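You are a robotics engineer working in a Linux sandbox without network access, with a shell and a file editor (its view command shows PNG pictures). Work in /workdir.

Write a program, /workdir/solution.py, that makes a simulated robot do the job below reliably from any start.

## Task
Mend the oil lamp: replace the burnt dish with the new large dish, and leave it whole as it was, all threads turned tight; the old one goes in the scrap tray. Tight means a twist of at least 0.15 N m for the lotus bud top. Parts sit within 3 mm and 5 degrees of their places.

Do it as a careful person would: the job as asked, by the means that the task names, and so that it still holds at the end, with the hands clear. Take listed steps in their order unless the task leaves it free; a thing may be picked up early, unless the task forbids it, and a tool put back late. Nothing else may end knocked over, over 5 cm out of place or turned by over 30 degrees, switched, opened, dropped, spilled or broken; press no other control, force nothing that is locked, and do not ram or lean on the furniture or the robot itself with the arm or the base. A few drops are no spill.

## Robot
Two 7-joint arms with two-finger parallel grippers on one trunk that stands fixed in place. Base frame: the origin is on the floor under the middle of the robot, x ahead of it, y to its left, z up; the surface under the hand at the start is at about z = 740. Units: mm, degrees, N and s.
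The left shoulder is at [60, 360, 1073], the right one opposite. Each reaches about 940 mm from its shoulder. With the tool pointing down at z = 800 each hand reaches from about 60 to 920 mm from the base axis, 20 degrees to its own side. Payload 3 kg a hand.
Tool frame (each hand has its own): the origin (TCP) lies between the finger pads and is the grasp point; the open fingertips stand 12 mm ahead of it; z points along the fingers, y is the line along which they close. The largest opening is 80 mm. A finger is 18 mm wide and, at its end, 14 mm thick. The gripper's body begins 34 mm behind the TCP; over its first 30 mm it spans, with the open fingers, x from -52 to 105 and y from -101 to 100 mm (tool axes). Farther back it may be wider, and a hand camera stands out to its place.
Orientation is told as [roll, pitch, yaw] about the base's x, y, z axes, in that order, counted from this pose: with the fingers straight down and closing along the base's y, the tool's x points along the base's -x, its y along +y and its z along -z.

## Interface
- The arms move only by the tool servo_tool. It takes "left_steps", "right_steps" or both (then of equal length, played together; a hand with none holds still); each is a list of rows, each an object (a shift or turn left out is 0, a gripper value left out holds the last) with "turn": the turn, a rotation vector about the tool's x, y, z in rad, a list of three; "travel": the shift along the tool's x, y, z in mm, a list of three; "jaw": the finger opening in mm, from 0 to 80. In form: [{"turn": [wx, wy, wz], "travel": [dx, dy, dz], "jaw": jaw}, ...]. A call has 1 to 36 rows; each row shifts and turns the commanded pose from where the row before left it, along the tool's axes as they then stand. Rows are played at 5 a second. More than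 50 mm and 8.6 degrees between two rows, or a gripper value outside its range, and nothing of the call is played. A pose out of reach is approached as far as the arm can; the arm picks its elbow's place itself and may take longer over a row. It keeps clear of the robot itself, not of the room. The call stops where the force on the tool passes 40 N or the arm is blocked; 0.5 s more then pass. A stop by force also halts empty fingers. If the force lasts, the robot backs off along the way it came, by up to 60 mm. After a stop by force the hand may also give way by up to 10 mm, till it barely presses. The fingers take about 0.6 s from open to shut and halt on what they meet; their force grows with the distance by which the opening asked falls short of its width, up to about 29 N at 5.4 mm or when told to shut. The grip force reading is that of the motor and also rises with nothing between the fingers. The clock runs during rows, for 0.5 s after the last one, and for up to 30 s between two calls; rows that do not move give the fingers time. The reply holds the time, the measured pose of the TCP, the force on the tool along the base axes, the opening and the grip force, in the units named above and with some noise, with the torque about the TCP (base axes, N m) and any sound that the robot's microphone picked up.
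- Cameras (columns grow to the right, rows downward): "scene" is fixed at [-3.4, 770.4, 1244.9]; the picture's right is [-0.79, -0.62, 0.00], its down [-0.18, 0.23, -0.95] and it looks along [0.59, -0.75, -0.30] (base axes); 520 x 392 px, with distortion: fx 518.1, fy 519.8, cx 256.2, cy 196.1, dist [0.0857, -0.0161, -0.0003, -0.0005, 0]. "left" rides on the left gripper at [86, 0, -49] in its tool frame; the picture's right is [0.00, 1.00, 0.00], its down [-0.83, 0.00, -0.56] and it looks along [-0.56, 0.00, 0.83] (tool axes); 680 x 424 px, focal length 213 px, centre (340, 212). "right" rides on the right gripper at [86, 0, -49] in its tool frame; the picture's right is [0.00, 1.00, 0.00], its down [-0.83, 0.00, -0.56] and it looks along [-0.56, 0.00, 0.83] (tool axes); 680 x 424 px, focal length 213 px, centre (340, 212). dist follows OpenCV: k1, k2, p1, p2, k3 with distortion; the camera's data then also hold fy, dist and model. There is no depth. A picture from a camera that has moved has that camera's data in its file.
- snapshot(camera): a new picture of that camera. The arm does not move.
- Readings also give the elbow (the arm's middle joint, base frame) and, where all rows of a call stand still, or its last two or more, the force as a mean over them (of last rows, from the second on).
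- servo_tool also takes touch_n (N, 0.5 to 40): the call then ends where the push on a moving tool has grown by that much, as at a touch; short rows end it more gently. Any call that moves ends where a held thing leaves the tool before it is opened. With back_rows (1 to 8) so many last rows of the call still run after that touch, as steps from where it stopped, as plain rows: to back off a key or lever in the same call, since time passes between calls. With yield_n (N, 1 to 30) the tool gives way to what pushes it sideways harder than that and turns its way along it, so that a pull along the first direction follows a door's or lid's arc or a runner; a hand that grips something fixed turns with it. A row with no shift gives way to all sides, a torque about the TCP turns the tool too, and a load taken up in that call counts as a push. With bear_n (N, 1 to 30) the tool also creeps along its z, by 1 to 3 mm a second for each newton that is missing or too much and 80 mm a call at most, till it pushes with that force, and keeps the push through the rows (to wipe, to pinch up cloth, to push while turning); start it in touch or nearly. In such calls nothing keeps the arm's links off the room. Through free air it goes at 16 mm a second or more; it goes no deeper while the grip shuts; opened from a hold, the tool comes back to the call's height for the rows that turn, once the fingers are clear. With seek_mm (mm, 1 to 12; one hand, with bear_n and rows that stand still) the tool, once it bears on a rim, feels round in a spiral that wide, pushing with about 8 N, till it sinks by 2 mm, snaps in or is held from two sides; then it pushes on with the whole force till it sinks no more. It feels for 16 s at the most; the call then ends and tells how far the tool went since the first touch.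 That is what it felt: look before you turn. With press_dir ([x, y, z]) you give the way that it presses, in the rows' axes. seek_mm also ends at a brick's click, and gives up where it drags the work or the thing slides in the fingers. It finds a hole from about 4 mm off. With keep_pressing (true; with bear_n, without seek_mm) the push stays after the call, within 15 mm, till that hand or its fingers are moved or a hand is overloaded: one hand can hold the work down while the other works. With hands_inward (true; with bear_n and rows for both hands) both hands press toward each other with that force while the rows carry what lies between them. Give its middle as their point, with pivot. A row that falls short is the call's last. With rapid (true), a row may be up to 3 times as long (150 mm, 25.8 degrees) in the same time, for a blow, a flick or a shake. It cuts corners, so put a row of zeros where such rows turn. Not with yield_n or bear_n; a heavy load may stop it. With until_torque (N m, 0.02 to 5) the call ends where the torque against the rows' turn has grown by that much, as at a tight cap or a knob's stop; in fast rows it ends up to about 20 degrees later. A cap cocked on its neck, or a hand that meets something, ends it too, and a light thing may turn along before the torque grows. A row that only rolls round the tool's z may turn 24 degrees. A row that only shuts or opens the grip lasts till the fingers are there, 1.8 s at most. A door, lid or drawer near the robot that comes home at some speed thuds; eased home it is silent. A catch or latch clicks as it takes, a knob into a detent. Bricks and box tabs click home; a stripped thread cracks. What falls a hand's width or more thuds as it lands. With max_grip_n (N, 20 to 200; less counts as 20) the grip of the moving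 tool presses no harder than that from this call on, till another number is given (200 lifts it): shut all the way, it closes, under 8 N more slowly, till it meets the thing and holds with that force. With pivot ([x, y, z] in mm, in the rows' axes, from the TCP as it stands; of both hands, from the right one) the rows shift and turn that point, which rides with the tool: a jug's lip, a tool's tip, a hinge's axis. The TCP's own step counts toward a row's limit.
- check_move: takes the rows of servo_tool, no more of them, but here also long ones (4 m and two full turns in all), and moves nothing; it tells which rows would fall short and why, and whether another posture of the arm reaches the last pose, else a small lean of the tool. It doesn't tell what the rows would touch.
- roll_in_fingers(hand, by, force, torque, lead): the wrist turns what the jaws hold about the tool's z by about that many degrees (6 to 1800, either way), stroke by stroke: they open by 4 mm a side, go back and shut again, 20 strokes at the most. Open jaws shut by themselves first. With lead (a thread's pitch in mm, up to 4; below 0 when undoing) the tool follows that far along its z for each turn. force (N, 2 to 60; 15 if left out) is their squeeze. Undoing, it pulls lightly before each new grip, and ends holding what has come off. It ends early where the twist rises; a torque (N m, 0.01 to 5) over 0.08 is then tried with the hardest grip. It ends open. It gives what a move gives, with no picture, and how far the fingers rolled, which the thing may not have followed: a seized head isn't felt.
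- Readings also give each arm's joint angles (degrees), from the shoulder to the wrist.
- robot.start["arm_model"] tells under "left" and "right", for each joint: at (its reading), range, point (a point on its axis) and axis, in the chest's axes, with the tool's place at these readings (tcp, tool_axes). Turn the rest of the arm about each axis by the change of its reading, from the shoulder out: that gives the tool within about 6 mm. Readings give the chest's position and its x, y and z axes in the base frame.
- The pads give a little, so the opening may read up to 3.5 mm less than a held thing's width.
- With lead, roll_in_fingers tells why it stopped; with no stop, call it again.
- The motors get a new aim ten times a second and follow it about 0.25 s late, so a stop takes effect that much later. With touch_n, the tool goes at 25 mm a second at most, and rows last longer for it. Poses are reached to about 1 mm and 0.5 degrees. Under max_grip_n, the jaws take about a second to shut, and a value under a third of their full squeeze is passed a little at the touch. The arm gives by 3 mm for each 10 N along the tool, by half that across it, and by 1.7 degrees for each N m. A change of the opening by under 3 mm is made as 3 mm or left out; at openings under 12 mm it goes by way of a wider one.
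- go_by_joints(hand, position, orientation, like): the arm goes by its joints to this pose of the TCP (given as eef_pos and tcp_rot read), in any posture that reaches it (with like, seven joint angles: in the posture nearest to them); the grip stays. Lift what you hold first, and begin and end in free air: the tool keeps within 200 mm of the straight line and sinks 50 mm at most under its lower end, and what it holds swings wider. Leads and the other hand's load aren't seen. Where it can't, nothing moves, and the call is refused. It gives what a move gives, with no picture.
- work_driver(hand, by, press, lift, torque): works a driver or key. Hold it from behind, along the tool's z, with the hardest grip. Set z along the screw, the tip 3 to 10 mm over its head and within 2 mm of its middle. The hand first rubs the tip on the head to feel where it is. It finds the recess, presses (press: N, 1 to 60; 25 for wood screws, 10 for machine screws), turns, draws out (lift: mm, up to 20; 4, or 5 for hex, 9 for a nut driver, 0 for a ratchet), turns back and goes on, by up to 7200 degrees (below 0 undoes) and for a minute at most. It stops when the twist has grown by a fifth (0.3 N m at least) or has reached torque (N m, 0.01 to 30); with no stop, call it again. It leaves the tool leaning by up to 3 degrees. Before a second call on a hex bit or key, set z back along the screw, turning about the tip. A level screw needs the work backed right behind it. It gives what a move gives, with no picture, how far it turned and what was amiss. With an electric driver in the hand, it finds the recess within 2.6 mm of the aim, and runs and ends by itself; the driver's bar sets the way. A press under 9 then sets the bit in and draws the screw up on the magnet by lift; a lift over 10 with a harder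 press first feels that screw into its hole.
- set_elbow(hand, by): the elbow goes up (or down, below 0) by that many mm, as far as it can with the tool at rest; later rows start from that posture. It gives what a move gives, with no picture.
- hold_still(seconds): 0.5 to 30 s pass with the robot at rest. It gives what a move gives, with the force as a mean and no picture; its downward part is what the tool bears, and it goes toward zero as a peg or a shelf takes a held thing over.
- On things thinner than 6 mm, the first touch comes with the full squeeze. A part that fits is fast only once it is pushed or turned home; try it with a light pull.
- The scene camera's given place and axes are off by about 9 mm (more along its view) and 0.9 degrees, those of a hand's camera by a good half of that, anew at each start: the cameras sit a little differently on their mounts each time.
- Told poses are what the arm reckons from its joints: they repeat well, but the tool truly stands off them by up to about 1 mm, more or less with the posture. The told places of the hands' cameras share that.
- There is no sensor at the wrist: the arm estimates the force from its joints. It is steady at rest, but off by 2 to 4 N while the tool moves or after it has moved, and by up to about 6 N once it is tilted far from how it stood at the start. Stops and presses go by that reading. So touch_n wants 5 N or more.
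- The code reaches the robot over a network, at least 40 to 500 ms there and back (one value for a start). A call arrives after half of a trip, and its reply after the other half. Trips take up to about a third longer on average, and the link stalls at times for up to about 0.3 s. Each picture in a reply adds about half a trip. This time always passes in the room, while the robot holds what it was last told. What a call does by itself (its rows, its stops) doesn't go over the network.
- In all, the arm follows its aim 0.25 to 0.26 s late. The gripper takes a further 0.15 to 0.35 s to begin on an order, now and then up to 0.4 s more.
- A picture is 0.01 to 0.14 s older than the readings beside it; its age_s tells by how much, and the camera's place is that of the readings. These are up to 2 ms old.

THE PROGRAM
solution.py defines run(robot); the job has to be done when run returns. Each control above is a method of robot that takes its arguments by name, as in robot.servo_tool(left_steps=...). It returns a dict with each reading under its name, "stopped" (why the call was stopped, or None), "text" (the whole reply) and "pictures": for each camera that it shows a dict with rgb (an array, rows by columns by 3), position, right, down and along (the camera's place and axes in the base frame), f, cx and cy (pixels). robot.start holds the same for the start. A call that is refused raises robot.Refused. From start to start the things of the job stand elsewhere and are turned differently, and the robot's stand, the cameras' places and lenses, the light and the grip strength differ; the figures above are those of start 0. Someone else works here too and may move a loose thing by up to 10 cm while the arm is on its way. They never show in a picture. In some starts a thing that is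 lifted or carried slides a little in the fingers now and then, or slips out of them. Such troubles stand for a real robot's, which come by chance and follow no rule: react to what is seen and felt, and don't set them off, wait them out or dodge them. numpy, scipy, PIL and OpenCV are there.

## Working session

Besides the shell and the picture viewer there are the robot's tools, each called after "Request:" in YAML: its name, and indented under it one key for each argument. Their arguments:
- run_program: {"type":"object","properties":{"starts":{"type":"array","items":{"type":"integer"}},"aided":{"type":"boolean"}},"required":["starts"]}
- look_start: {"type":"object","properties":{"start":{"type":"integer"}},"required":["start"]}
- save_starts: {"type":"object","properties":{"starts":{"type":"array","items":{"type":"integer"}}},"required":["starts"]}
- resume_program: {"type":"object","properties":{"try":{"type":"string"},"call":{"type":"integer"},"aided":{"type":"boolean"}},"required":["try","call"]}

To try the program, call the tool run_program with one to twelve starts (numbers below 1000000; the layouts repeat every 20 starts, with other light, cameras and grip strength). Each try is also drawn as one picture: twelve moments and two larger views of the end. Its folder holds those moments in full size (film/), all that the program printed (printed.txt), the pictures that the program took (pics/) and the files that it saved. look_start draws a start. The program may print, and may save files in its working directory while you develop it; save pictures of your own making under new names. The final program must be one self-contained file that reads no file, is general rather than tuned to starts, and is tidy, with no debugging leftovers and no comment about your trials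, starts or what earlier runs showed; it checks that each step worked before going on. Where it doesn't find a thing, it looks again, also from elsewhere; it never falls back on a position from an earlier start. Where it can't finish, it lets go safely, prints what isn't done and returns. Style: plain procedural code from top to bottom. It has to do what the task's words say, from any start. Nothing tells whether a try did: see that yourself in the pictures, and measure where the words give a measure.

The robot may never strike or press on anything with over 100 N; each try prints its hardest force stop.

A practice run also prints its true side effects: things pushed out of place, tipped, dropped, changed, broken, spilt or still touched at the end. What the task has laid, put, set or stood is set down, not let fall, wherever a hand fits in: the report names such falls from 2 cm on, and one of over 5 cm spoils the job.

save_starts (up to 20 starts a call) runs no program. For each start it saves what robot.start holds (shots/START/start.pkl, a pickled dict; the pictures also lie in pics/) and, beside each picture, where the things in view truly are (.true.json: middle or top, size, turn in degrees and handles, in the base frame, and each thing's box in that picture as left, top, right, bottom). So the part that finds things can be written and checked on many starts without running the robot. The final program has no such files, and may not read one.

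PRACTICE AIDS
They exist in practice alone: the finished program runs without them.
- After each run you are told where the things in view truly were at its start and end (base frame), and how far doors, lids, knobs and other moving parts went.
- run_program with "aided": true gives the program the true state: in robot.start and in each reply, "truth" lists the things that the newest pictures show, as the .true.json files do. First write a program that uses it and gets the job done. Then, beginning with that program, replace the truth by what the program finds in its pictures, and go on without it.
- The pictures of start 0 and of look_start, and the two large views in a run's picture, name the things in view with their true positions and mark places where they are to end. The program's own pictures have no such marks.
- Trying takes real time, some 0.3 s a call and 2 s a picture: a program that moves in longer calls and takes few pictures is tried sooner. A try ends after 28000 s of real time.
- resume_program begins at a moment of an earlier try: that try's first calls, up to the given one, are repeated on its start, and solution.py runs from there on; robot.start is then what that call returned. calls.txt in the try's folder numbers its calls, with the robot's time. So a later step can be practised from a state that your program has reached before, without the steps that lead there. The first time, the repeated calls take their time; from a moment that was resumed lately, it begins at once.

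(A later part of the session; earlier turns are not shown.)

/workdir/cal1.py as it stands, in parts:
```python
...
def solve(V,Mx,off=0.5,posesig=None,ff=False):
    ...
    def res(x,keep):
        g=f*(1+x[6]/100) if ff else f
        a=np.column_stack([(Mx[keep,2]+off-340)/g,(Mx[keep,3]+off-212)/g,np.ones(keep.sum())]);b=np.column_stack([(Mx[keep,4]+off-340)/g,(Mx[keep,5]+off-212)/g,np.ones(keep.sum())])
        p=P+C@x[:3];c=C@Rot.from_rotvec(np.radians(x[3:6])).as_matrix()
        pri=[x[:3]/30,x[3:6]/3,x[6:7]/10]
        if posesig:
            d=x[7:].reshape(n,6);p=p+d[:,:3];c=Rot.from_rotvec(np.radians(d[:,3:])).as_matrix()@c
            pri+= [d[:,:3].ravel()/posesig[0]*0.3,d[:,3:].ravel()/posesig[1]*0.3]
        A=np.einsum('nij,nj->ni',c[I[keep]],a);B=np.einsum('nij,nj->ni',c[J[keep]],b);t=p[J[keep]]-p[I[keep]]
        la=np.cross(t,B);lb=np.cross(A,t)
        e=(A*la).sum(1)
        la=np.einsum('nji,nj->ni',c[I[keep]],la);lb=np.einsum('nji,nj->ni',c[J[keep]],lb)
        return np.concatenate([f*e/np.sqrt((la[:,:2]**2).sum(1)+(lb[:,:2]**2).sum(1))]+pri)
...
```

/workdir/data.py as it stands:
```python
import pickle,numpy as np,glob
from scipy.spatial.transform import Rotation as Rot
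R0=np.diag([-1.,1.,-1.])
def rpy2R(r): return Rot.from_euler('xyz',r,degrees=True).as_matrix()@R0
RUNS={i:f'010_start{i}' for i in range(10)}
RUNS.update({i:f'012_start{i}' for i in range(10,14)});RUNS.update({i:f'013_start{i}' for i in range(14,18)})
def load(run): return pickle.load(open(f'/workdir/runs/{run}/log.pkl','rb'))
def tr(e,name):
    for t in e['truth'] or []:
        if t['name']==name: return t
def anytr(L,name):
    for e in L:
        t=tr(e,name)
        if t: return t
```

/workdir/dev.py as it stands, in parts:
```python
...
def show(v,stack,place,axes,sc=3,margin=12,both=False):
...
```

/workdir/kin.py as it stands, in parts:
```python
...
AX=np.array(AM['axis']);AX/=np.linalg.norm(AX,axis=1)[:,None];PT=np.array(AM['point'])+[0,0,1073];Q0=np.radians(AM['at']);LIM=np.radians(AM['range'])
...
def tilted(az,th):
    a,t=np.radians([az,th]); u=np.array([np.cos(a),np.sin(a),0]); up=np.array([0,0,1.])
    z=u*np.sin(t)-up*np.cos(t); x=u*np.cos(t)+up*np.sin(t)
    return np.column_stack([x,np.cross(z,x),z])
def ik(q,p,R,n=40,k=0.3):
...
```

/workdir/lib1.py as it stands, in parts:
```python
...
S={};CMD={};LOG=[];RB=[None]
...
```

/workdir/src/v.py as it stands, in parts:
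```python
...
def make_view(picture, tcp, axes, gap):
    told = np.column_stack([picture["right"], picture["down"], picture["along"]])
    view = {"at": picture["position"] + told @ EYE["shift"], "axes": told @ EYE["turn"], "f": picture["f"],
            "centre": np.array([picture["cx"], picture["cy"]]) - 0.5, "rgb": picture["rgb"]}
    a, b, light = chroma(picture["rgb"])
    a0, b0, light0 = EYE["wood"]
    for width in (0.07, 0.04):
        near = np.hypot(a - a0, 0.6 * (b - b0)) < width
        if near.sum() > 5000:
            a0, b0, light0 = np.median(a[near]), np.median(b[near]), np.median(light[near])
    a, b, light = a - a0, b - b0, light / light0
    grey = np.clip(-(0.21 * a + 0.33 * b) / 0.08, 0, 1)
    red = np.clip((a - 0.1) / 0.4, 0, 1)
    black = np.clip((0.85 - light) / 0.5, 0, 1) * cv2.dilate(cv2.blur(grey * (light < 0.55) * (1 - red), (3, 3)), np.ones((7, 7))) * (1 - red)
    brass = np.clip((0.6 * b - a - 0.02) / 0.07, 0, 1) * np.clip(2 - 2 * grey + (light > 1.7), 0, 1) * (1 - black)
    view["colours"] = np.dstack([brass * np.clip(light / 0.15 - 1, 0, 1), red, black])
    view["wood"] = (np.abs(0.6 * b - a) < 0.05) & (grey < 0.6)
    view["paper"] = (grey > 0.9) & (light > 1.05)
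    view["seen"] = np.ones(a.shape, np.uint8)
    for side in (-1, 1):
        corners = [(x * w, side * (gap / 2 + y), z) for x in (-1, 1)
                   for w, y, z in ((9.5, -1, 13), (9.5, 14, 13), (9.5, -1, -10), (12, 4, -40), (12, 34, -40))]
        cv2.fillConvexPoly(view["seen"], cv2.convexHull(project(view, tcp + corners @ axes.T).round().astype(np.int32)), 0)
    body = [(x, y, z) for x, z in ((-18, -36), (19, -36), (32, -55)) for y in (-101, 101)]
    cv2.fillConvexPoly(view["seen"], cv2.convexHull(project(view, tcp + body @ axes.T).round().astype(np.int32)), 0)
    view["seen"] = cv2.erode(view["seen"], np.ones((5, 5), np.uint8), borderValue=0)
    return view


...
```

```bash
cd /workdir && grep -rh -i "fall short" runs/*/printed.txt runs/*/out.txt 2>/dev/null | cut -c1-420 | head -8; cat e11.py | head -60
```

```text
{'stopped': None, 'text': 'left hand would fall short: row 1 (row 1: joint 7 at its end (1 is at the shoulder); short by 97.0 mm and 0.0 degrees; no clear posture reaches the last pose from here)', 'left hand would fall short': 'row 1 (row 1: joint 7 at its end (1 is at the shoulder); short by 97.0 mm and 0.0 degrees; no clear posture reaches the last pose from here)', 'truth': [{'name': 'oil lamp foot', 'centre': [5
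{'stopped': None, 'text': 'left hand would fall short: row 1 (row 1: joint 5, 6 at its end (1 is at the shoulder); short by 132.0 mm and 31.0 degrees; another posture of the arm reaches the last pose)', 'left hand would fall short': 'row 1 (row 1: joint 5, 6 at its end (1 is at the shoulder); short by 132.0 mm and 31.0 degrees; another posture of the arm reaches the last pose)', 'truth': [{'name': 'oil lamp foot', 'c
{'stopped': None, 'text': 'left hand would fall short: row 1 (row 1: joint 7 at its end (1 is at the shoulder); short by 98.0 mm and 0.0 degrees; no clear posture reaches the last pose from here)', 'left hand would fall short': 'row 1 (row 1: joint 7 at its end (1 is at the shoulder); short by 98.0 mm and 0.0 degrees; no clear posture reaches the last pose from here)', 'truth': [{'name': 'oil lamp foot', 'centre': [5
{'stopped': None, 'text': 'left hand would fall short: row 1 (row 1: joint 5, 6 at its end (1 is at the shoulder); short by 126.0 mm and 33.0 degrees; another posture of the arm reaches the last pose)', 'left hand would fall short': 'row 1 (row 1: joint 5, 6 at its end (1 is at the shoulder); short by 126.0 mm and 33.0 degrees; another posture of the arm reaches the last pose)', 'truth': [{'name': 'oil lamp foot', 'c
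{'stopped': None, 'text': 'left hand would fall short: row 1 (row 1: joint 7 at its end (1 is at the shoulder); short by 96.0 mm and 0.0 degrees; no clear posture reaches the last pose from here)', 'left hand would fall short': 'row 1 (row 1: joint 7 at its end (1 is at the shoulder); short by 96.0 mm and 0.0 degrees; no clear posture reaches the last pose from here)', 'truth': [{'name': 'oil lamp foot', 'centre': [4
{'stopped': None, 'text': 'left hand would fall short: row 1 (row 1: joint 5, 6 at its end (1 is at the shoulder); short by 122.0 mm and 34.0 degrees; another posture of the arm reaches the last pose)', 'left hand would fall short': 'row 1 (row 1: joint 5, 6 at its end (1 is at the shoulder); short by 122.0 mm and 34.0 degrees; another posture of the arm reaches the last pose)', 'truth': [{'name': 'oil lamp foot', 'c
{'stopped': None, 'text': 'left hand would fall short: row 1 (row 1: joint 7 at its end (1 is at the shoulder); short by 107.0 mm and 0.0 degrees; no clear posture reaches the last pose from here)', 'left hand would fall short': 'row 1 (row 1: joint 7 at its end (1 is at the shoulder); short by 107.0 mm and 0.0 degrees; no clear posture reaches the last pose from here)', 'truth': [{'name': 'oil lamp foot', 'centre': 
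{'stopped': None, 'text': 'left hand would fall short: row 1 (row 1: joint 5, 6 at its end (1 is at the shoulder); short by 152.0 mm and 31.0 degrees; another posture of the arm reaches the last pose)', 'left hand would fall short': 'row 1 (row 1: joint 5, 6 at its end (1 is at the shoulder); short by 152.0 mm and 31.0 degrees; another posture of the arm reaches the last pose)', 'truth': [{'name': 'oil lamp foot', 'c
VAR={653:0,486:1,592:2,384:3}
def roll(deg,per=23.5):
    n=int(math.ceil(abs(deg)/per))
    return [{'turn':[0,0,math.radians(deg/n)]} for _ in range(n)]
def run(robot):
    import time
    begin(robot)
    f=open('out.txt','w')
    t0=time.time()
    def P(*a): print(int(time.time()-t0),S['clock'],*a,file=f);f.flush()
    def st(r): return (r['stopped'],S['left_eef_pos'],S['left_tcp_rot'],'F',S['left_wrist_force'],'T',S['left_wrist_torque'],S['left_finger_gap'],S['left_grasp_force'],extra(r))
    def tr():
        q=snap('left');return [b for b in brief(q) if b[0] in('foot','small','top','bead')]
    def sv(rows,**k): return upd(robot.servo_tool(left_steps=rows,**k))
    def hs(t=0.5): r=upd(robot.hold_still(seconds=t));return S['left_wrist_torque'][2],S['left_wrist_force'][2]
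    L=np.array(truth('lotus bud top',robot.start)['centre'])
    var=int(robot.start['left_eef_pos'][0]*10+0.5)%1000
    var=VAR.get(int(L[0]),0)
    P('variant',var,L)
    if var==3: L=L+[0.8,0.6,0]
    move('right',[330,-500,1180],tilted(180,0))
    for p,az,th in [([520,330,1130],180,0),([520,300,1130],-135,20),([520,300,1130],-90,40),([520,-40,1130],-90,40),([520,100,1130],-45,40)]:
        move('left',p,tilted(az,th));snap('left','survey')
    move('left',at(L,1000),tilted(-60,40));snap('left','lamp')
    move('left',at(L,1000),tilted(-110,0),jaw=45);snap('left','lamp')
    move('left',at(L,960),tilted(180,0));snap('left','lamp')
    P(S['left_joint angles'],S["left joints allow a turn about the tool's z of"])
    sv(roll(S['left_joint angles'][6]+170));resync('left');snap('left','lamp');Q=pose('left')[1];az0=math.degrees(math.atan2(Q[1,0],Q[0,0]))
    P(S['left_joint angles'],S["left joints allow a turn about the tool's z of"])
    move('left',at(L,927),tilted(az0,0),step=20,jaw=36);P(tr())
    z=927;A=265
    for i in range(10):
        sv([{'jaw':0}])
        if i==0:
            P('gripped',hs())
            pr=[0,3.5,5,3.5][var]
            if pr: sv([{'travel':[0,0,pr]},{}]);P('pressed',hs(),st(S['r']))
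            for k in range(4):
                r=sv(roll(-8,4));P(st(r),hs())
            P(tr())
            r=sv(([{'travel':[0,0,-pr]}] if pr else [])+roll(-(A-32)))
        else: r=sv(roll(-A))
        P('undo',i,st(r),S['left_joint angles'])
        if i%3==0 or i>7: P(tr())
        if i==9: break
        z=927+min(6.4,(i+1)*A/360)
        CMD['left']=(np.array(S['left_eef_pos']),rpy2R(S['left_tcp_rot']))
        d=CMD['left'][1].T@(at(L,z)-CMD['left'][0])
        r=sv([{'jaw':36},{'travel':[float(x) for x in d]}]+roll(A));P('back',st(r))
    resync('left');R=CMD['left'][1];R=tilted(math.degrees(math.atan2(R[1,0],R[0,0])),0)
    move('left',at(L,z+6),R,step=10);P('lift6',st(S['r']),tr())
    move('left',at(L,z+25),R,step=15);P('lift25',st(S['r']),tr())
    move('left',at(L,z+10),R,step=15)
    r=move('left',at(L,z-3),R,touch_n=5);P('touch',st(r),tr())
    if S['left_eef_pos'][2]>z+1.5:
        r=sv([{}]*3,bear_n=4,seek_mm=2);P('seek',st(r),tr())
    tight=False
    for i in range(12):
        if i: sv([{'jaw':0},{'travel':[0,0,1.5]}])
        r=sv(roll(A,[23.5,23.5,15,23.5][var]),until_torque=[0.12,0.2,0.12,0.16][var]);P('do',i,st(r))
```

```bash
cd /workdir && cat > t7.py <<'E'
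from kin import *
print(np.round(AX[0],2),np.degrees(LIM).round().tolist())
rho=-30
for th in (40,20,0):
  print('tilt',th,' rel=az-rho:',*[f'{r:4d}' for r in range(20,361,20)])
  for z in (760,970):
    for d in (330,450,600,750,830):
        p=np.array([60+d*np.cos(np.radians(rho)),360+d*np.sin(np.radians(rho)),z]);o=[]
        for rel in range(20,361,20):
            az=rel+rho
            q=np.radians([-rho,10,0,120,0,50,np.clip(az-180-rho,-200,110)])
            q,*_=ik(q,p+[0,0,60],tilted(az,th/2),15)
            q,err,m,P=ik(q,p,tilted(az,th),30)
            o.append('  --' if err>2 else f'{m.min():4.0f}')
        print(f'z{z} d{d}          ',*o)
E
python t7.py; python - <<'E'
import sys;sys.path.insert(0,'/workdir')
import json,glob
for s in range(20):
    T=json.load(open(glob.glob(f'/workdir/shots/{s}/pics/*scene.true.json')[0]))
    T=T if isinstance(T,list) else T['things']
    print(s,[(t['name'][:9],t.get('centre',t.get('top')),t['size'][:2],t['yaw']) for t in T if t['name'] in('oil lamp foot','large dish','scrap')])
E
```

```text
[ 0.  0. -1.] [[-164.0, 164.0], [-99.0, 99.0], [-164.0, 164.0], [6.0, 174.0], [-164.0, 164.0], [-33.0, 179.0], [-209.0, 119.0]]
tilt 40  rel=az-rho:   20   40   60   80  100  120  140  160  180  200  220  240  260  280  300  320  340  360
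z760 d330             11   14   17   20   24   28   32   35   36   35   32   28   24   20   17   14   10   --
z760 d450             --   33   34   38   43   49   55   59   60   59   55   49   43   38   34   33   16   --
z760 d600              5   22   59   57   53   49   44   40   38   40   44   49   53   57   59   48   31   15
z760 d750             24   40   41   35   22   --   --   --   --   --   --   --   22   35   41   44   43   27
z760 d830             29   28   22   --   --   --   --   --   --   --   --   --   --   --   22   27   15   --
z970 d330             --   --    3   11   19   26   31   35   36   35   31   26   19   11    3   --   --    4
z970 d450             13   19   24   31   39   48   55   59   61   59   55   48   39   31   24   19   20   19
z970 d600             42   46   51   60   70   69   62   57   55   57   62   69   68   58   49   41   32   14
z970 d750             44   62   63   56   43   --   --   --   --   --   --   --   43   45   36   25   12   --
z970 d830             52   52   45   --   --   --   --   --   --   --   --   --   --   --   25   16    2   --
tilt 20  rel=az-rho:   20   40   60   80  100  120  140  160  180  200  220  240  260  280  300  320  340  360
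z760 d330             19   20   19   18   18   19   20   21   21   21   20   19   18   18   19   20   19   13
z760 d450             14   22   33   34   36   38   41   43   43   43   41   38   36   34   33   36   39   38
z760 d600             32   40   52   60   58   57   55   54   53   54   55   57   58   52   39   30   19    0
z760 d750             44   43   41   38   34   26   --   --   --   --   --   26   34   38   24   14    0   --
z760 d830             28   24   --   --   --   --   --   --   --   --   --   --   --   --   --    2   --   --
z970 d330             --    0    4    8   13   17   20   22   23   22   20   17   13    8    4    2    2   --
z970 d450             17   21   24   29   34   38   42   44   45   44   42   38   34   29   25   10    1   --
z970 d600             46   49   53   59   64   70   75   73   72   73   75   70   57   40   22    5   --   --
z970 d750             58   65   62   57   51   39   --   --   --   --   --   39   49   32   17    5   --   --
z970 d830             49   46   34   --   --   --   --   --   --   --   --   --   --   --   10   --   --   --
tilt 0  rel=az-rho:   20   40   60   80  100  120  140  160  180  200  220  240  260  280  300  320  340  360
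z760 d330              9    9    9    9    9    9    9    9    9    9    9    9    9    9   11   14   11   --
z760 d450             30   30   30   30   30   30   30   30   30   30   30   30   30   20   18   14    5   --
z760 d600             49   60   60   60   60   60   60   60   60   60   60   59   39   20   16   10   --   --
z760 d750             38   38   38   38   38   38   38   38   38   38   38   38   38   20   11    0   --   --
z760 d830             --   --   --   --   --   --   --   --   --   --   --   --   --   --   --   --   --   --
z970 d330              9    9    9    9    9    9    9    9    9    9    9    9    9    9   10   10    8   --
z970 d450             30   30   30   30   30   30   30   30   30   30   30   30   30   19    2   --   --   --
z970 d600             49   60   60   60   60   60   60   60   60   60   60   59   39   19    4    0   --   --
z970 d750             49   56   56   56   56   56   56   56   56   56   56   56   39   19    8   --   --   --
z970 d830             --   --   --   --   --   --   --   --   --   --   --   --   --   --   --   --   --   --
0 [('oil lamp ', [542.0, 201.0, 830.0], [112.0, 112.0], 108.0), ('large dis', [642.0, -61.0, 754.0], [118.0, 112.0], 103.0), ('scrap', [495.0, -29.0, 744.0], [164.0, 154.0], -5.0)]
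1 [('oil lamp ', [523.0, 137.0, 830.0], [112.0, 112.0], 120.0), ('large dis', [712.0, -83.0, 754.0], [118.0, 112.0], 105.0), ('scrap', [521.0, -100.0, 744.0], [164.0, 154.0], -90.0)]
2 [('oil lamp ', [497.0, 93.0, 830.0], [112.0, 112.0], 113.0), ('large dis', [585.0, -121.0, 754.0], [118.0, 112.0], 96.0), ('scrap', [371.0, -150.0, 744.0], [164.0, 154.0], -90.0)]
3 [('oil lamp ', [687.0, 270.0, 830.0], [112.0, 112.0], 75.0), ('large dis', [718.0, 6.0, 754.0], [118.0, 112.0], 77.0), ('scrap', [521.0, 0.0, 744.0], [164.0, 154.0], -90.0)]
4 [('oil lamp ', [445.0, 161.0, 830.0], [112.0, 112.0], 123.0), ('large dis', [596.0, -37.0, 754.0], [118.0, 112.0], 111.0), ('scrap', [371.0, -100.0, 744.0], [164.0, 154.0], -90.0)]
5 [('oil lamp ', [604.0, 209.0, 830.0], [112.0, 112.0], 72.0), ('large dis', [577.0, -20.0, 754.0], [118.0, 112.0], 90.0), ('scrap', [421.0, -100.0, 744.0], [164.0, 154.0], -90.0)]
6 [('oil lamp ', [425.0, 102.0, 830.0], [112.0, 112.0], 124.0), ('large dis', [562.0, -186.0, 754.0], [118.0, 112.0], 85.0), ('scrap', [371.0, -200.0, 744.0], [164.0, 154.0], -90.0)]
7 [('oil lamp ', [576.0, 184.0, 830.0], [112.0, 112.0], 79.0), ('large dis', [579.0, 28.0, 754.0], [118.0, 112.0], 98.0), ('scrap', [371.0, -100.0, 744.0], [164.0, 154.0], -90.0)]
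8 [('oil lamp ', [447.0, 199.0, 830.0], [112.0, 112.0], 106.0), ('large dis', [614.0, -61.0, 754.0], [118.0, 112.0], 103.0), ('scrap', [421.0, -50.0, 744.0], [164.0, 154.0], -90.0)]
9 [('oil lamp ', [375.0, 163.0, 830.0], [112.0, 112.0], 120.0), ('large dis', [590.0, -114.0, 754.0], [118.0, 112.0], 89.0), ('scrap', [397.0, -163.0, 744.0], [164.0, 154.0], 110.0)]
10 [('oil lamp ', [653.0, 255.0, 830.0], [112.0, 112.0], 96.0), ('large dis', [689.0, 18.0, 754.0], [118.0, 112.0], 94.0), ('scrap', [476.0, -23.0, 744.0], [164.0, 154.0], -55.0)]
11 [('oil lamp ', [486.0, 89.0, 830.0], [112.0, 112.0], 159.0), ('large dis', [665.0, -75.0, 754.0], [118.0, 112.0], 102.0), ('scrap', [503.0, -168.0, 744.0], [164.0, 154.0], 98.0)]
12 [('oil lamp ', [592.0, -35.0, 830.0], [112.0, 112.0], 83.0), ('large dis', [594.0, -152.0, 754.0], [118.0, 112.0], 92.0), ('scrap', [371.0, -200.0, 744.0], [164.0, 154.0], -90.0)]
13 [('oil lamp ', [384.0, 219.0, 830.0], [112.0, 112.0], 116.0), ('large dis', [553.0, 15.0, 754.0], [118.0, 112.0], 102.0), ('scrap', [371.0, 0.0, 744.0], [164.0, 154.0], -90.0)]
14 [('oil lamp ', [536.0, 123.0, 830.0], [112.0, 112.0], 89.0), ('large dis', [630.0, -58.0, 754.0], [118.0, 112.0], 109.0), ('scrap', [421.0, -50.0, 744.0], [164.0, 154.0], -90.0)]
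15 [('oil lamp ', [380.0, 130.0, 830.0], [112.0, 112.0], 100.0), ('large dis', [500.0, -182.0, 754.0], [118.0, 112.0], 92.0), ('scrap', [564.0, 13.0, 744.0], [164.0, 154.0], 167.0)]
16 [('oil lamp ', [406.0, 47.0, 830.0], [112.0, 112.0], 146.0), ('large dis', [598.0, -195.0, 754.0], [118.0, 112.0], 99.0), ('scrap', [610.0, -5.0, 744.0], [164.0, 154.0], -145.0)]
17 [('oil lamp ', [525.0, 231.0, 830.0], [112.0, 112.0], 139.0), ('large dis', [702.0, -26.0, 754.0], [118.0, 112.0], 93.0), ('scrap', [504.0, -33.0, 744.0], [164.0, 154.0], -97.0)]
18 [('oil lamp ', [525.0, 82.0, 830.0], [112.0, 112.0], 89.0), ('large dis', [668.0, -235.0, 754.0], [118.0, 112.0], 99.0), ('scrap', [471.0, -200.0, 744.0], [164.0, 154.0], -90.0)]
19 [('oil lamp ', [486.0, 262.0, 830.0], [112.0, 112.0], 123.0), ('large dis', [616.0, 44.0, 754.0], [118.0, 112.0], 95.0), ('scrap', [421.0, -50.0, 744.0], [164.0, 154.0], -90.0)]
```

```bash
mkdir -p /workdir/src && cd /workdir && cat > src/a_vision.py <<'E'
"""Mends the oil lamp with the left hand, guided by the camera on that hand.

The top is unscrewed, the parts over the burnt dish are laid aside, the burnt dish goes in the
scrap tray, the new dish and the other parts go back on the rod, and the top is turned tight.
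Lengths are in mm and angles in degrees. A pose is a pair (place, axes) in the base frame.
"""
import itertools
import math

import cv2
import numpy as np
from scipy.optimize import least_squares
from scipy.spatial.transform import Rotation as Rot

TABLE = 740.0
TRAVEL_HEIGHT = 965.0
SHOULDER = np.array([60.0, 360.0])
UP = np.array([0.0, 0.0, 1.0])
ROUND = np.linspace(0, 2 * np.pi, 60, endpoint=False)
CELL = 4
GRID = np.stack(np.meshgrid(np.arange(120.0, 1080, CELL), np.arange(-480.0, 720, CELL), indexing="ij"), axis=2)

# Shapes: colour class, profile as (height, radius), and a five-lobed rim as (height, radius by harmonics).
BRASS, RED, BLACK, STEEL = (255, 0, 0), (0, 255, 0), (0, 0, 255), (0, 0, 0)
SHAPES = {
    "foot": (BRASS, [(0, 55), (4, 55), (8, 51), (20, 37), (32, 20), (38, 13)], None),
    "rod": (STEEL, [(0, 3), (142, 3)], None),
    "stem": (BRASS, [(0, 12), (7, 12), (8, 10), (17, 16), (27, 10), (31, 12)], None),
    "burnt": (BLACK, [(0, 14), (3, 30), (9, 44), (9, 12), (28, 12)], (11, 53.4, 5.7, 2.5, 0.6)),
    "large": (BRASS, [(0, 14), (3, 30), (9, 44), (9, 12), (28, 12)], (11, 53.4, 5.7, 2.5, 0.6)),
    "spool": (BRASS, [(0, 12), (4, 12), (8, 8), (13, 12), (18, 8), (22, 12), (26, 12)], None),
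    "small": (BRASS, [(0, 12), (3, 20), (9, 30), (9, 12), (28, 12)], (11, 37.3, 4.0, 1.6, 0.3)),
    "bead": (RED, [(0, 6.5), (2, 10.5), (5, 13.5), (9, 14.4), (13, 13.5), (16, 10.5), (18, 6.5)], None),
    "top": (BRASS, [(0, 9.8), (3, 10.4), (6, 7), (9, 8.5), (12, 11.4), (15, 12.9), (18, 13.4), (22, 12.3),
                    (26, 9.7), (31, 5.9), (40, 0.6)], None),
    "tray": (RED, [(0, 82.5), (30, 82.5)], None),
}
RADIUS = {name: sum(rim[1:]) if rim else max(r for _, r in profile) for name, (_, profile, rim) in SHAPES.items()}
HEIGHT = {name: profile[-1][0] for name, (_, profile, _) in SHAPES.items()}
SEATS = {"foot": 0, "rod": 38, "stem": 38, "burnt": 69, "large": 69, "spool": 97, "small": 123, "bead": 151, "top": 169}
SLIDE, SLIDE_AND_SPIN = np.eye(6)[:2], np.eye(6)[[0, 1, 5]]
SEEN, SURE = 0.33, 0.45

ARM, EYE, MAP, THINGS, ON_ROD = {}, {}, {}, {}, {}


class Stuck(Exception):
    """The job cannot go on."""


def spin(degrees):
    return Rot.from_euler("z", degrees, degrees=True).as_matrix()


def yaw_of(axes):
    return math.degrees(math.atan2(-axes[0, 1], axes[1, 1]))


def at(place, height):
    return np.array([place[0], place[1], height], float)


def disc(radius):
    return cv2.getStructuringElement(cv2.MORPH_ELLIPSE, (2 * round(radius / CELL) + 1,) * 2)


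def cells(layer, points):
    index = np.clip(np.round((points[..., :2] - GRID[0, 0]) / CELL).astype(int), 0, np.subtract(layer.shape, 1))
    return layer[index[..., 0], index[..., 1]]


# ---------------------------------------------------------------- pictures

def told_camera(picture):
    return np.array(picture["position"], float), np.column_stack([picture["right"], picture["down"], picture["along"]])


def centre_of(picture):
    return np.array([picture["cx"], picture["cy"]]) - 0.5


def true_camera(picture):
    place, axes = told_camera(picture)
    return {"at": place + axes @ EYE["shift"], "axes": axes @ EYE["turn"], "f": picture["f"], "centre": centre_of(picture)}


def project(view, points):
    local = (points - view["at"]) @ view["axes"]
    return view["f"] * local[..., :2] / np.maximum(local[..., 2:], 5) + view["centre"]


def chroma(rgb):
    logs = np.log(cv2.GaussianBlur(rgb.astype(np.float32), (0, 0), 0.7) + 8)
    return logs[..., 0] - logs[..., 1], logs[..., 1] - logs[..., 2], np.exp(logs).mean(axis=2) - 8


def finger_pads(pictures):
    """The pixels of the two dark fingertips, which alone stay dark in all pictures."""
    brightest = np.max([picture["rgb"].mean(axis=2) for picture in pictures], axis=0).astype(np.float32)
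    pads = []
    for left in (170, 390):
        window = cv2.resize(brightest[255:365, left:left + 120], None, fx=4, fy=4, interpolation=cv2.INTER_CUBIC)
        dark, usual = np.percentile(window, [5, 50])
        mask = cv2.morphologyEx((window < dark + 0.38 * (usual - dark)).astype(np.uint8), cv2.MORPH_OPEN, np.ones((9, 9)))
        _, _, stats, middles = cv2.connectedComponentsWithStats(mask)
        pads.append((middles[1 + np.argmax(stats[1:, 4])] + 0.5) / 4 - 0.5 + (left, 255))
    return np.array(pads)


def shared_features(pictures):
    """Rows of (picture, other picture, pixel, other pixel) for features seen twice."""
    mask = np.full(pictures[0]["rgb"].shape[:2], 255, np.uint8)
    mask[370:] = mask[265:, 110:280] = mask[265:, 400:570] = 0
    sift = cv2.SIFT_create(contrastThreshold=0.012, enable_precise_upscale=True)
    found = [sift.detectAndCompute(cv2.cvtColor(picture["rgb"], cv2.COLOR_RGB2GRAY), mask) for picture in pictures]
    return np.array([(i, j, *found[i][0][best.queryIdx].pt, *found[j][0][best.trainIdx].pt)
                     for i, j in itertools.combinations(range(len(pictures)), 2)
                     for best, second in cv2.BFMatcher().knnMatch(found[i][1], found[j][1], k=2)
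                     if best.distance < 0.75 * second.distance])


def calibrate(pictures):
    """Finds how the camera truly sits on its mount, and the colour of the table in its pictures."""
    focal, centre = pictures[0]["f"], centre_of(pictures[0])
    places, axes = (np.array(part) for part in zip(*map(told_camera, pictures)))
    features = shared_features(pictures)

    def ray_misses(error, rows):
        i, j = rows[:, :2].astype(int).T
        origins, frames = places + axes @ error[:3], axes @ Rot.from_rotvec(error[3:], degrees=True).as_matrix()
        a, b = (np.einsum("nij,nj->ni", frames[k], np.column_stack([(pixels - centre) / focal, np.ones(len(rows))]))
                for k, pixels in ((i, rows[:, 2:4]), (j, rows[:, 4:])))
        base = origins[j] - origins[i]
        lines = [np.einsum("nji,nj->ni", frames[k], np.cross(base, ray))[:, :2] for k, ray in ((i, b), (j, a))]
        return focal * (a * np.cross(base, b)).sum(axis=1) / np.linalg.norm(np.hstack(lines), axis=1)

    rough = np.zeros(6)
    for gate, scale in ((12, 2), (3, 0.5), (1.2, 0.3)):
        good = features[np.abs(ray_misses(rough, features)) < gate]
        rough = least_squares(lambda e: np.r_[ray_misses(e, good), e[:3] / 30, e[3:] / 3], rough, loss="soft_l1", f_scale=scale).x
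    pads, (mount, mount_axes) = finger_pads(pictures), EYE["mount"]

    def pad_misses(error):
        camera = {"at": mount + mount_axes @ error[:3], "f": focal, "centre": centre,
                  "axes": mount_axes @ Rot.from_rotvec(error[3:], degrees=True).as_matrix()}
        pixels = project(camera, np.array([[1.8, -44.5, 1.7], [1.8, 44.5, 1.7]]))
        return np.r_[(pixels - pads).ravel() / 0.1, (error - rough) / [2, 2, 2, 0.1, 0.1, 0.1]]

    error = least_squares(pad_misses, rough).x
    EYE.update(shift=error[:3], turn=Rot.from_rotvec(error[3:], degrees=True).as_matrix())
    ahead = np.array([(x, y, TABLE) for x in range(420, 700, 5) for y in range(-100, 350, 5)])
    samples = []
    for picture in pictures:
        pixels = project(true_camera(picture), ahead).astype(int)
        pixels = pixels[((pixels >= 0) & (pixels < (2 * centre[0], 265))).all(axis=1)]
        samples.append(np.dstack(chroma(picture["rgb"]))[pixels[:, 1], pixels[:, 0]])
    EYE["wood"] = np.median(np.vstack(samples), axis=0)


def make_view(picture, gap):
    """Sorts the pixels into brass, red and black, into wood and paper, and masks the hand."""
    view = true_camera(picture)
    a, b, light = chroma(picture["rgb"])
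    a0, b0, light0 = EYE["wood"]
    for width in (0.07, 0.04):
        near = np.hypot(a - a0, 0.6 * (b - b0)) < width
        if near.sum() > 5000:
            a0, b0, light0 = np.median(a[near]), np.median(b[near]), np.median(light[near])
    a, b, light = a - a0, b - b0, light / light0
    grey = np.clip(-(0.21 * a + 0.33 * b) / 0.08, 0, 1)
    red = np.clip((a - 0.1) / 0.4, 0, 1)
    near_black = cv2.dilate(cv2.blur(grey * (light < 0.55) * (1 - red), (3, 3)), np.ones((7, 7)))
    black = np.clip((0.85 - light) / 0.5, 0, 1) * near_black * (1 - red)
    brass = np.clip((0.6 * b - a - 0.02) / 0.07, 0, 1) * np.clip(2 - 2 * grey + (light > 1.7), 0, 1) * (1 - black)
    view["colours"] = np.dstack([brass * np.clip(light / 0.15 - 1, 0, 1), red, black]).astype(np.float32)
    view["ground"] = np.dstack([(np.abs(0.6 * b - a) < 0.05) & (grey < 0.6), (grey > 0.9) & (light > 1.05)]).astype(np.float32)
    place, axes = told_camera(picture)
    tool_axes = axes @ EYE["mount"][1].T
    view["tool"] = place - tool_axes @ EYE["mount"][0], tool_axes
    blocks = [[(x * w, side * (gap / 2 + y), z) for x in (-1, 1)
               for w, y, z in ((9.5, -1, 13), (9.5, 14, 13), (9.5, -1, -10), (12, 4, -40), (12, 34, -40))] for side in (-1, 1)]
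    blocks.append([(x, y, z) for x, z in ((-18, -36), (19, -36), (32, -55)) for y in (-101, 101)])
    view["seen"] = np.ones(a.shape, np.uint8)
    return masked(view, [project(view, view["tool"][0] + block @ tool_axes.T) for block in blocks], 2)


def masked(view, polygons, margin):
    clear = np.ones_like(view["seen"])
    for points in polygons:
        cv2.fillConvexPoly(clear, cv2.convexHull(points.round().astype(np.int32)), 0)
    return dict(view, seen=view["seen"] * cv2.erode(clear, np.ones((2 * margin + 1,) * 2, np.uint8), borderValue=0))


# ---------------------------------------------------------------- fitting shapes to pictures

def stack_of(name):
    return list(ON_ROD.items()) if name == "lamp" else [(name, 0)]


def outlines(view, stack, place, axes):
    polygons = []
    for name, lift in stack:
        colour, profile, rim = SHAPES[name]
        z, r = np.array(profile, float).T[:, :, None]
        if name == "tray":
            r = r / np.maximum(np.abs(np.cos(ROUND)), np.abs(np.sin(ROUND)))
        rings = np.stack([r * np.cos(ROUND), r * np.sin(ROUND), z + lift + 0 * ROUND], axis=2)
        rings = project(view, place + rings @ axes.T).astype(np.float32)
        polygons += [(colour, cv2.convexHull(rings[i:i + 2].reshape(-1, 2))[:, 0]) for i in range(len(rings) - 1)]
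        if rim:
            r = sum(c * np.cos(5 * k * ROUND) for k, c in enumerate(rim[1:]))
            edge = np.column_stack([r * np.cos(ROUND), r * np.sin(ROUND), rim[0] + lift + 0 * ROUND])
            polygons.append((colour, project(view, place + edge @ axes.T)))
    return polygons


def frame_of(view, polygons, margin):
    points = np.vstack([p for _, p in polygons])
    size = view["seen"].shape[::-1]
    low = np.clip(points.min(axis=0) - margin, 0, np.subtract(size, 8)).astype(int)
    high = np.clip(points.max(axis=0) + margin, low + 8, size).astype(int)
    return np.s_[low[1]:high[1], low[0]:high[0]]


def draw(polygons, frame):
    rows, cols = frame
    canvas = np.zeros((3 * (rows.stop - rows.start), 3 * (cols.stop - cols.start), 3), np.uint8)
    for colour, points in polygons:
        fine = ((points - (cols.start, rows.start)) * 3 + 1) * 16
        cv2.fillPoly(canvas, [fine.round().astype(np.int32)], colour, shift=4)
    return cv2.resize(canvas, None, fx=1 / 3, fy=1 / 3, interpolation=cv2.INTER_AREA).astype(np.float32) / 255


def edges(image, seen, blur):
    weight = seen.astype(np.float32)
    fine, coarse = (cv2.GaussianBlur(image * weight[..., None], (0, 0), s) / (cv2.GaussianBlur(weight, (0, 0), s)[..., None] + 1e-3)
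                    for s in (blur, 2.5 * blur))
    return (fine - coarse)[seen > 0].ravel()


def shifted(place, axes, twist):
    return place + twist[:3], Rot.from_rotvec(twist[3:], degrees=True).as_matrix() @ axes


def fit(views, stack, pose, freedoms, blurs=(4, 2, 1), behind=None):
    """Moves the pose along its freedoms till the drawn stack matches the views.

    Returns the pose and the share of its drawn edges that the views show.
    """
    backdrops = [outlines(view, stack_of(behind), *THINGS[behind]) if behind else [] for view in views]
    for blur in blurs:
        frames = [frame_of(view, outlines(view, stack, *pose), 5 * blur + 3) for view in views]

        def drawn(twist, parts=stack):
            return np.concatenate([edges(draw(backdrop + outlines(view, parts, *shifted(*pose, twist)), frame), view["seen"][frame], blur)
                                   for view, frame, backdrop in zip(views, frames, backdrops)])

        seen = np.concatenate([edges(view["colours"][frame], view["seen"][frame], blur) for view, frame in zip(views, frames)])
        step = 0.7 * blur * min(np.linalg.norm(view["at"] - pose[0]) / view["f"] for view in views)
        for _ in range(4):
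            model = drawn(np.zeros(6))
            slopes = np.column_stack([(drawn(step * way) - drawn(-step * way)) / 2 for way in freedoms])
            gain = max(model @ seen / (model @ model + 1e-6), 0.3)
            change = np.linalg.solve(slopes.T @ slopes + 1e-3 * np.eye(len(freedoms)), slopes.T @ (seen / gain - model))
            pose = shifted(*pose, step * np.clip(change, -3, 3) @ freedoms)
            if np.abs(change).max() < 0.1:
                break
    backdrop = drawn(np.zeros(6), []) if behind else 0
    own = model - backdrop
    return pose, float(own @ (seen - gain * backdrop) / (own @ own + 0.3))


def from_above(views, layer, height):
    """The mean of one layer of the views over the level plane at this height."""
    total, count = 0, 0
    for view in views:
        pixels = project(view, np.dstack([GRID, np.full(GRID.shape[:2], height)])).astype(np.float32)
        seen = cv2.remap(view["seen"], pixels, None, cv2.INTER_NEAREST)[..., None].astype(np.float32)
        total, count = total + seen * cv2.remap(view[layer], pixels, None, cv2.INTER_LINEAR), count + seen
    return total / np.maximum(count, 1)


def map_table(views):
    """Maps the table top, the room on its bare wood, and the leaflets that lean at its back."""
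    wood, paper = np.moveaxis(from_above(views, "ground", TABLE), 2, 0)
    bare = cv2.morphologyEx((cv2.blur(wood, (3, 3)) > 0.45).astype(np.uint8), cv2.MORPH_OPEN, disc(8))
    _, labels, stats, _ = cv2.connectedComponentsWithStats(bare)
    bare = (labels == 1 + np.argmax(stats[1:, 4])).astype(np.uint8)
    top = cv2.fillConvexPoly(np.zeros_like(bare), cv2.convexHull(cv2.findNonZero(bare)), 1)
    sheets = cv2.morphologyEx(cv2.morphologyEx((paper > 0.6).astype(np.uint8), cv2.MORPH_OPEN, disc(4)), cv2.MORPH_CLOSE, disc(20))
    sheets = cv2.morphologyEx(sheets, cv2.MORPH_OPEN, disc(24)) * (GRID[..., 0] > np.median(GRID[bare > 0][:, 0]))
    depth = CELL * np.cumsum(np.maximum.accumulate(sheets, axis=0), axis=0)
    MAP["wall"] = np.where(depth > 0, TABLE + np.minimum(20 + 2 * depth, 280), 0).astype(np.float32)
    MAP["table"] = top * (depth == 0)
    MAP["room"], MAP["inside"] = (CELL * cv2.distanceTransform(area, cv2.DIST_L2, 5) for area in (bare, top))


def freedoms_of(stack):
    return SLIDE_AND_SPIN if any(SHAPES[name][2] or name == "tray" for name, _ in stack) else SLIDE


def search(name, views):
    """Tries the likeliest blobs on the table, apart from other known things, for this thing."""
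    stack = stack_of(name)
    widest, lift = max(stack, key=lambda part: RADIUS[part[0]])
    radius = RADIUS[widest]
    layer = from_above(views, "colours", TABLE + lift + 0.45 * HEIGHT[widest])[..., np.argmax(SHAPES[widest][0])]
    core, edge, rim = (disc(r).astype(np.float32) for r in (0.85 * radius, 1.1 * radius + 4, 1.1 * radius + 24))
    ring = (cv2.filter2D(layer, -1, rim) - cv2.filter2D(layer, -1, edge)) / (rim.sum() - edge.sum())
    likely = (cv2.filter2D(layer, -1, core / core.sum()) - ring) * MAP["table"]
    for other, (place, _) in THINGS.items():
        if other != name and (other != "tray" or name in ("lamp", "large")) and (other, name) != ("burnt", "tray"):
            likely[np.linalg.norm(GRID - place[:2], axis=2) < RADIUS[other if other != "lamp" else "foot"] + 4] = 0
    best = None, 0.0
    for _ in range(3):
        if likely.max() < 0.15 or best[1] > 0.6:
            break
        middle = GRID[np.unravel_index(likely.argmax(), likely.shape)]
        likely[np.linalg.norm(GRID - middle, axis=2) < radius + 10] = 0
        freedoms = freedoms_of(stack)
        yaws = (0, 30, 60) if name == "tray" else (0, 24, 48) if len(freedoms) > 2 else (0,)
        pose, _ = max((fit(views, stack, (at(middle, TABLE), spin(yaw)), freedoms, (4, 2)) for yaw in yaws), key=lambda found: found[1])
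        best = max(best, fit(views, stack, pose, freedoms, (2, 1)), key=lambda found: found[1])
    return best


def locate(name, views):
    """Fits the thing where it was last seen, else searches for it. Tells whether it was found."""
    stack = stack_of(name)
    pose, score = fit(views, stack, THINGS[name], freedoms_of(stack)) if name in THINGS else (None, 0.0)
    if score < SURE:
        pose, score = max((pose, score), search(name, views), key=lambda found: found[1])
    if score > SEEN:
        THINGS[name] = pose
    return score > SEEN
E
cat > dev2.py <<'E'
from data import *
import cv2,sys,time
exec(open('/workdir/src/a_vision.py').read())
def toolpose(S): return np.array(S['left_eef_pos']),rpy2R(S['left_tcp_rot'])
def setup(L):
    V=[e for e in L if e['cam']=='left' and e['tag'] in('start','survey')][:6]
    p,R=toolpose(V[0]['S']);c,C=told_camera(V[0]['pic'])
    for d in (THINGS,ON_ROD,MAP,EYE): d.clear()
    EYE['mount']=(R.T@(c-p),R.T@C)
    calibrate([e['pic'] for e in V])
    ON_ROD.update({n:h for n,h in SEATS.items() if n!='large'})
    return [make_view(e['pic'],80) for e in V]
def sheet(ims,cols,out='/workdir/view/a.png',W=None):
    if W: ims=[cv2.resize(i,None,fx=min(W[0]/i.shape[1],W[1]/i.shape[0]),fy=min(W[0]/i.shape[1],W[1]/i.shape[0]),interpolation=cv2.INTER_AREA) for i in ims]
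    H=max(i.shape[0] for i in ims);W=max(i.shape[1] for i in ims)
    ims=[cv2.copyMakeBorder(i,0,H-i.shape[0],0,W-i.shape[1],cv2.BORDER_CONSTANT) for i in ims]
    while len(ims)%cols: ims.append(np.zeros_like(ims[0]))
    cv2.imwrite(out,np.vstack([np.hstack(ims[i:i+cols]) for i in range(0,len(ims),cols)]))
def mapimg():
    im=np.dstack([np.clip((MAP['wall']-700)*.8,0,255),MAP['table']*90+np.minimum(MAP['room'],80)*2,MAP['table']*90]).astype(np.uint8)
    for n,(p,_) in THINGS.items():
        c=((p[:2]-GRID[0,0])/CELL).astype(int);cv2.circle(im,(int(c[1]),int(c[0])),int(RADIUS.get(n,62)/CELL),(0,0,255),1)
    return np.ascontiguousarray(im[::-1,::-1])
E
cat > t8.py <<'E'
from dev2 import *
ims=[]
for s in range(18):
    L=load(RUNS[s]);t0=time.time();V=setup(L);t1=time.time();map_table(V);o=[]
    for n,tn,off in (('lamp','oil lamp foot',0),('tray','scrap',0),('large','large dish',5.9)):
        pose,sc=search(n,V[3:]);t=anytr(L,tn);c=np.array(t.get('centre',t.get('top')))[:2];a=np.radians(t['yaw']-90);c=c-off*np.array([np.cos(a),np.sin(a)])
        if pose is None: o.append(n+' NONE');continue
        THINGS[n]=pose;m=90 if n=='tray' else 72
        o.append(f"{n} {np.round(pose[0][:2]-c,1)} {(yaw_of(pose[1])-t['yaw']+90+m/2)%m-m/2:.1f} s{sc:.2f}")
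    print(s,*o,f't {t1-t0:.1f} {time.time()-t1:.1f}',np.round(EYE['shift']-pickle.load(open('cal1.pkl','rb'))[s][1][:3],1))
    ims.append(mapimg())
sheet(ims,6)
E
python t8.py
```

```text
0 lamp [-0.3  0.7] -0.4 s0.67 tray [1.4 1.9] 0.0 s0.55 large [3.4 0.7] -0.1 s0.64 t 0.6 2.6 [ 0.2  0.3 -1.7]
1 lamp [-0.5  0. ] -0.1 s0.74 tray [ 0.6 -0.8] 0.0 s0.63 large [ 1.3 -0.6] 0.4 s0.70 t 0.6 2.6 [-0.2  0.1 -0.2]
2 lamp [-256.5   36.3] 9.6 s0.04 tray [ 3.7 -0.6] -0.1 s0.52 large [ 0.5 -0.9] 0.3 s0.64 t 0.6 5.2 [-0.  -0.3 -1.1]
3 lamp [ 2.1 -0.3] 0.3 s0.55 tray [ 2.8 -1.1] -0.0 s0.55 large [ 3.5 -2.3] -0.2 s0.59 t 0.6 5.3 [-1.4 -1.1  0.3]
4 lamp [0.2 1.7] 0.1 s0.61 tray [3.4 0.8] -0.3 s0.54 large [1.5 0.1] 0.6 s0.59 t 0.7 5.5 [ 0.5 -1.5  3.4]
5 lamp [0.1 1. ] -0.0 s0.69 tray [3.1 0.4] -0.1 s0.62 large [1.6 1.3] 0.4 s0.66 t 0.6 2.7 [-0.8 -0.2  0.4]
6 lamp [0.2 0.7] 0.3 s0.70 tray [5.6 0.5] -0.2 s0.52 large [4.1 0.7] -0.2 s0.56 t 0.5 5.9 [-0.7  0.7 -1.8]
7 lamp [ 1.4 -0.4] 0.7 s0.73 tray [ 3.9 -1.3] -0.1 s0.58 large [ 1.8 -0.2] -0.1 s0.72 t 0.5 5.0 [ 0.6 -0.4 -0.4]
8 lamp [0.5 0.2] -0.8 s0.68 tray [ 3.7 -0.4] -0.0 s0.61 large [2.5 0.1] -0.0 s0.67 t 0.6 2.4 [ 0.3 -1.3 -0.4]
9 lamp [0.5 0.8] -0.2 s0.71 tray [5.7 1.8] 0.3 s0.60 large [2.3 0.1] -0.1 s0.71 t 0.6 3.0 [-0.8 -0.7  0.2]
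10 lamp [ 0.1 -0.8] 0.2 s0.69 tray [1.9 0.5] 0.1 s0.60 large [ 0.2 -1.4] 0.1 s0.70 t 0.5 2.3 [ 0.4 -0.2 -1.1]
11 lamp [-0.1 -1.1] -0.1 s0.62 tray [ 2.6 -0.9] -0.1 s0.60 large [ 2.4 -0.9] 0.4 s0.63 t 0.5 2.9 [-0.  -0.2 -1.8]
12 lamp [-0.6 -0.9] 0.3 s0.63 tray [ 2.3 -1.8] -0.3 s0.59 large [ 0.8 -1.9] 0.5 s0.53 t 0.4 5.7 [ 0.7 -0.3 -0.9]
13 lamp [-1.2  0.2] -0.7 s0.69 tray [-1.9 -0.6] 0.7 s0.57 large [1.2 0.1] 0.2 s0.68 t 0.6 2.4 [-1.4 -0.5  1.4]
14 lamp [ 1.9 -1.1] -0.1 s0.61 tray [ 3.6 -1.4] 0.0 s0.60 large [ 3.6 -1.5] -0.1 s0.57 t 0.7 3.5 [ 0.1 -0.3 -0.9]
15 lamp [-1.1  0.2] 0.5 s0.70 tray [-0.3  2.9] -0.2 s0.57 large [-0.2  0.2] 0.5 s0.62 t 0.6 5.1 [-0.3 -0.3  0.5]
16 lamp [0.8 0. ] 0.4 s0.74 tray [1.2 1.7] -0.5 s0.55 large [ 3.5 -1.2] 0.6 s0.64 t 0.6 2.9 [-0.8 -1.2 -0.5]
17 lamp [0.1 1.7] -0.4 s0.69 tray [1.5 0.8] -0.2 s0.62 large [1.7 1.4] 0.2 s0.70 t 0.4 2.1 [ 0.3  0.1 -0. ]
```

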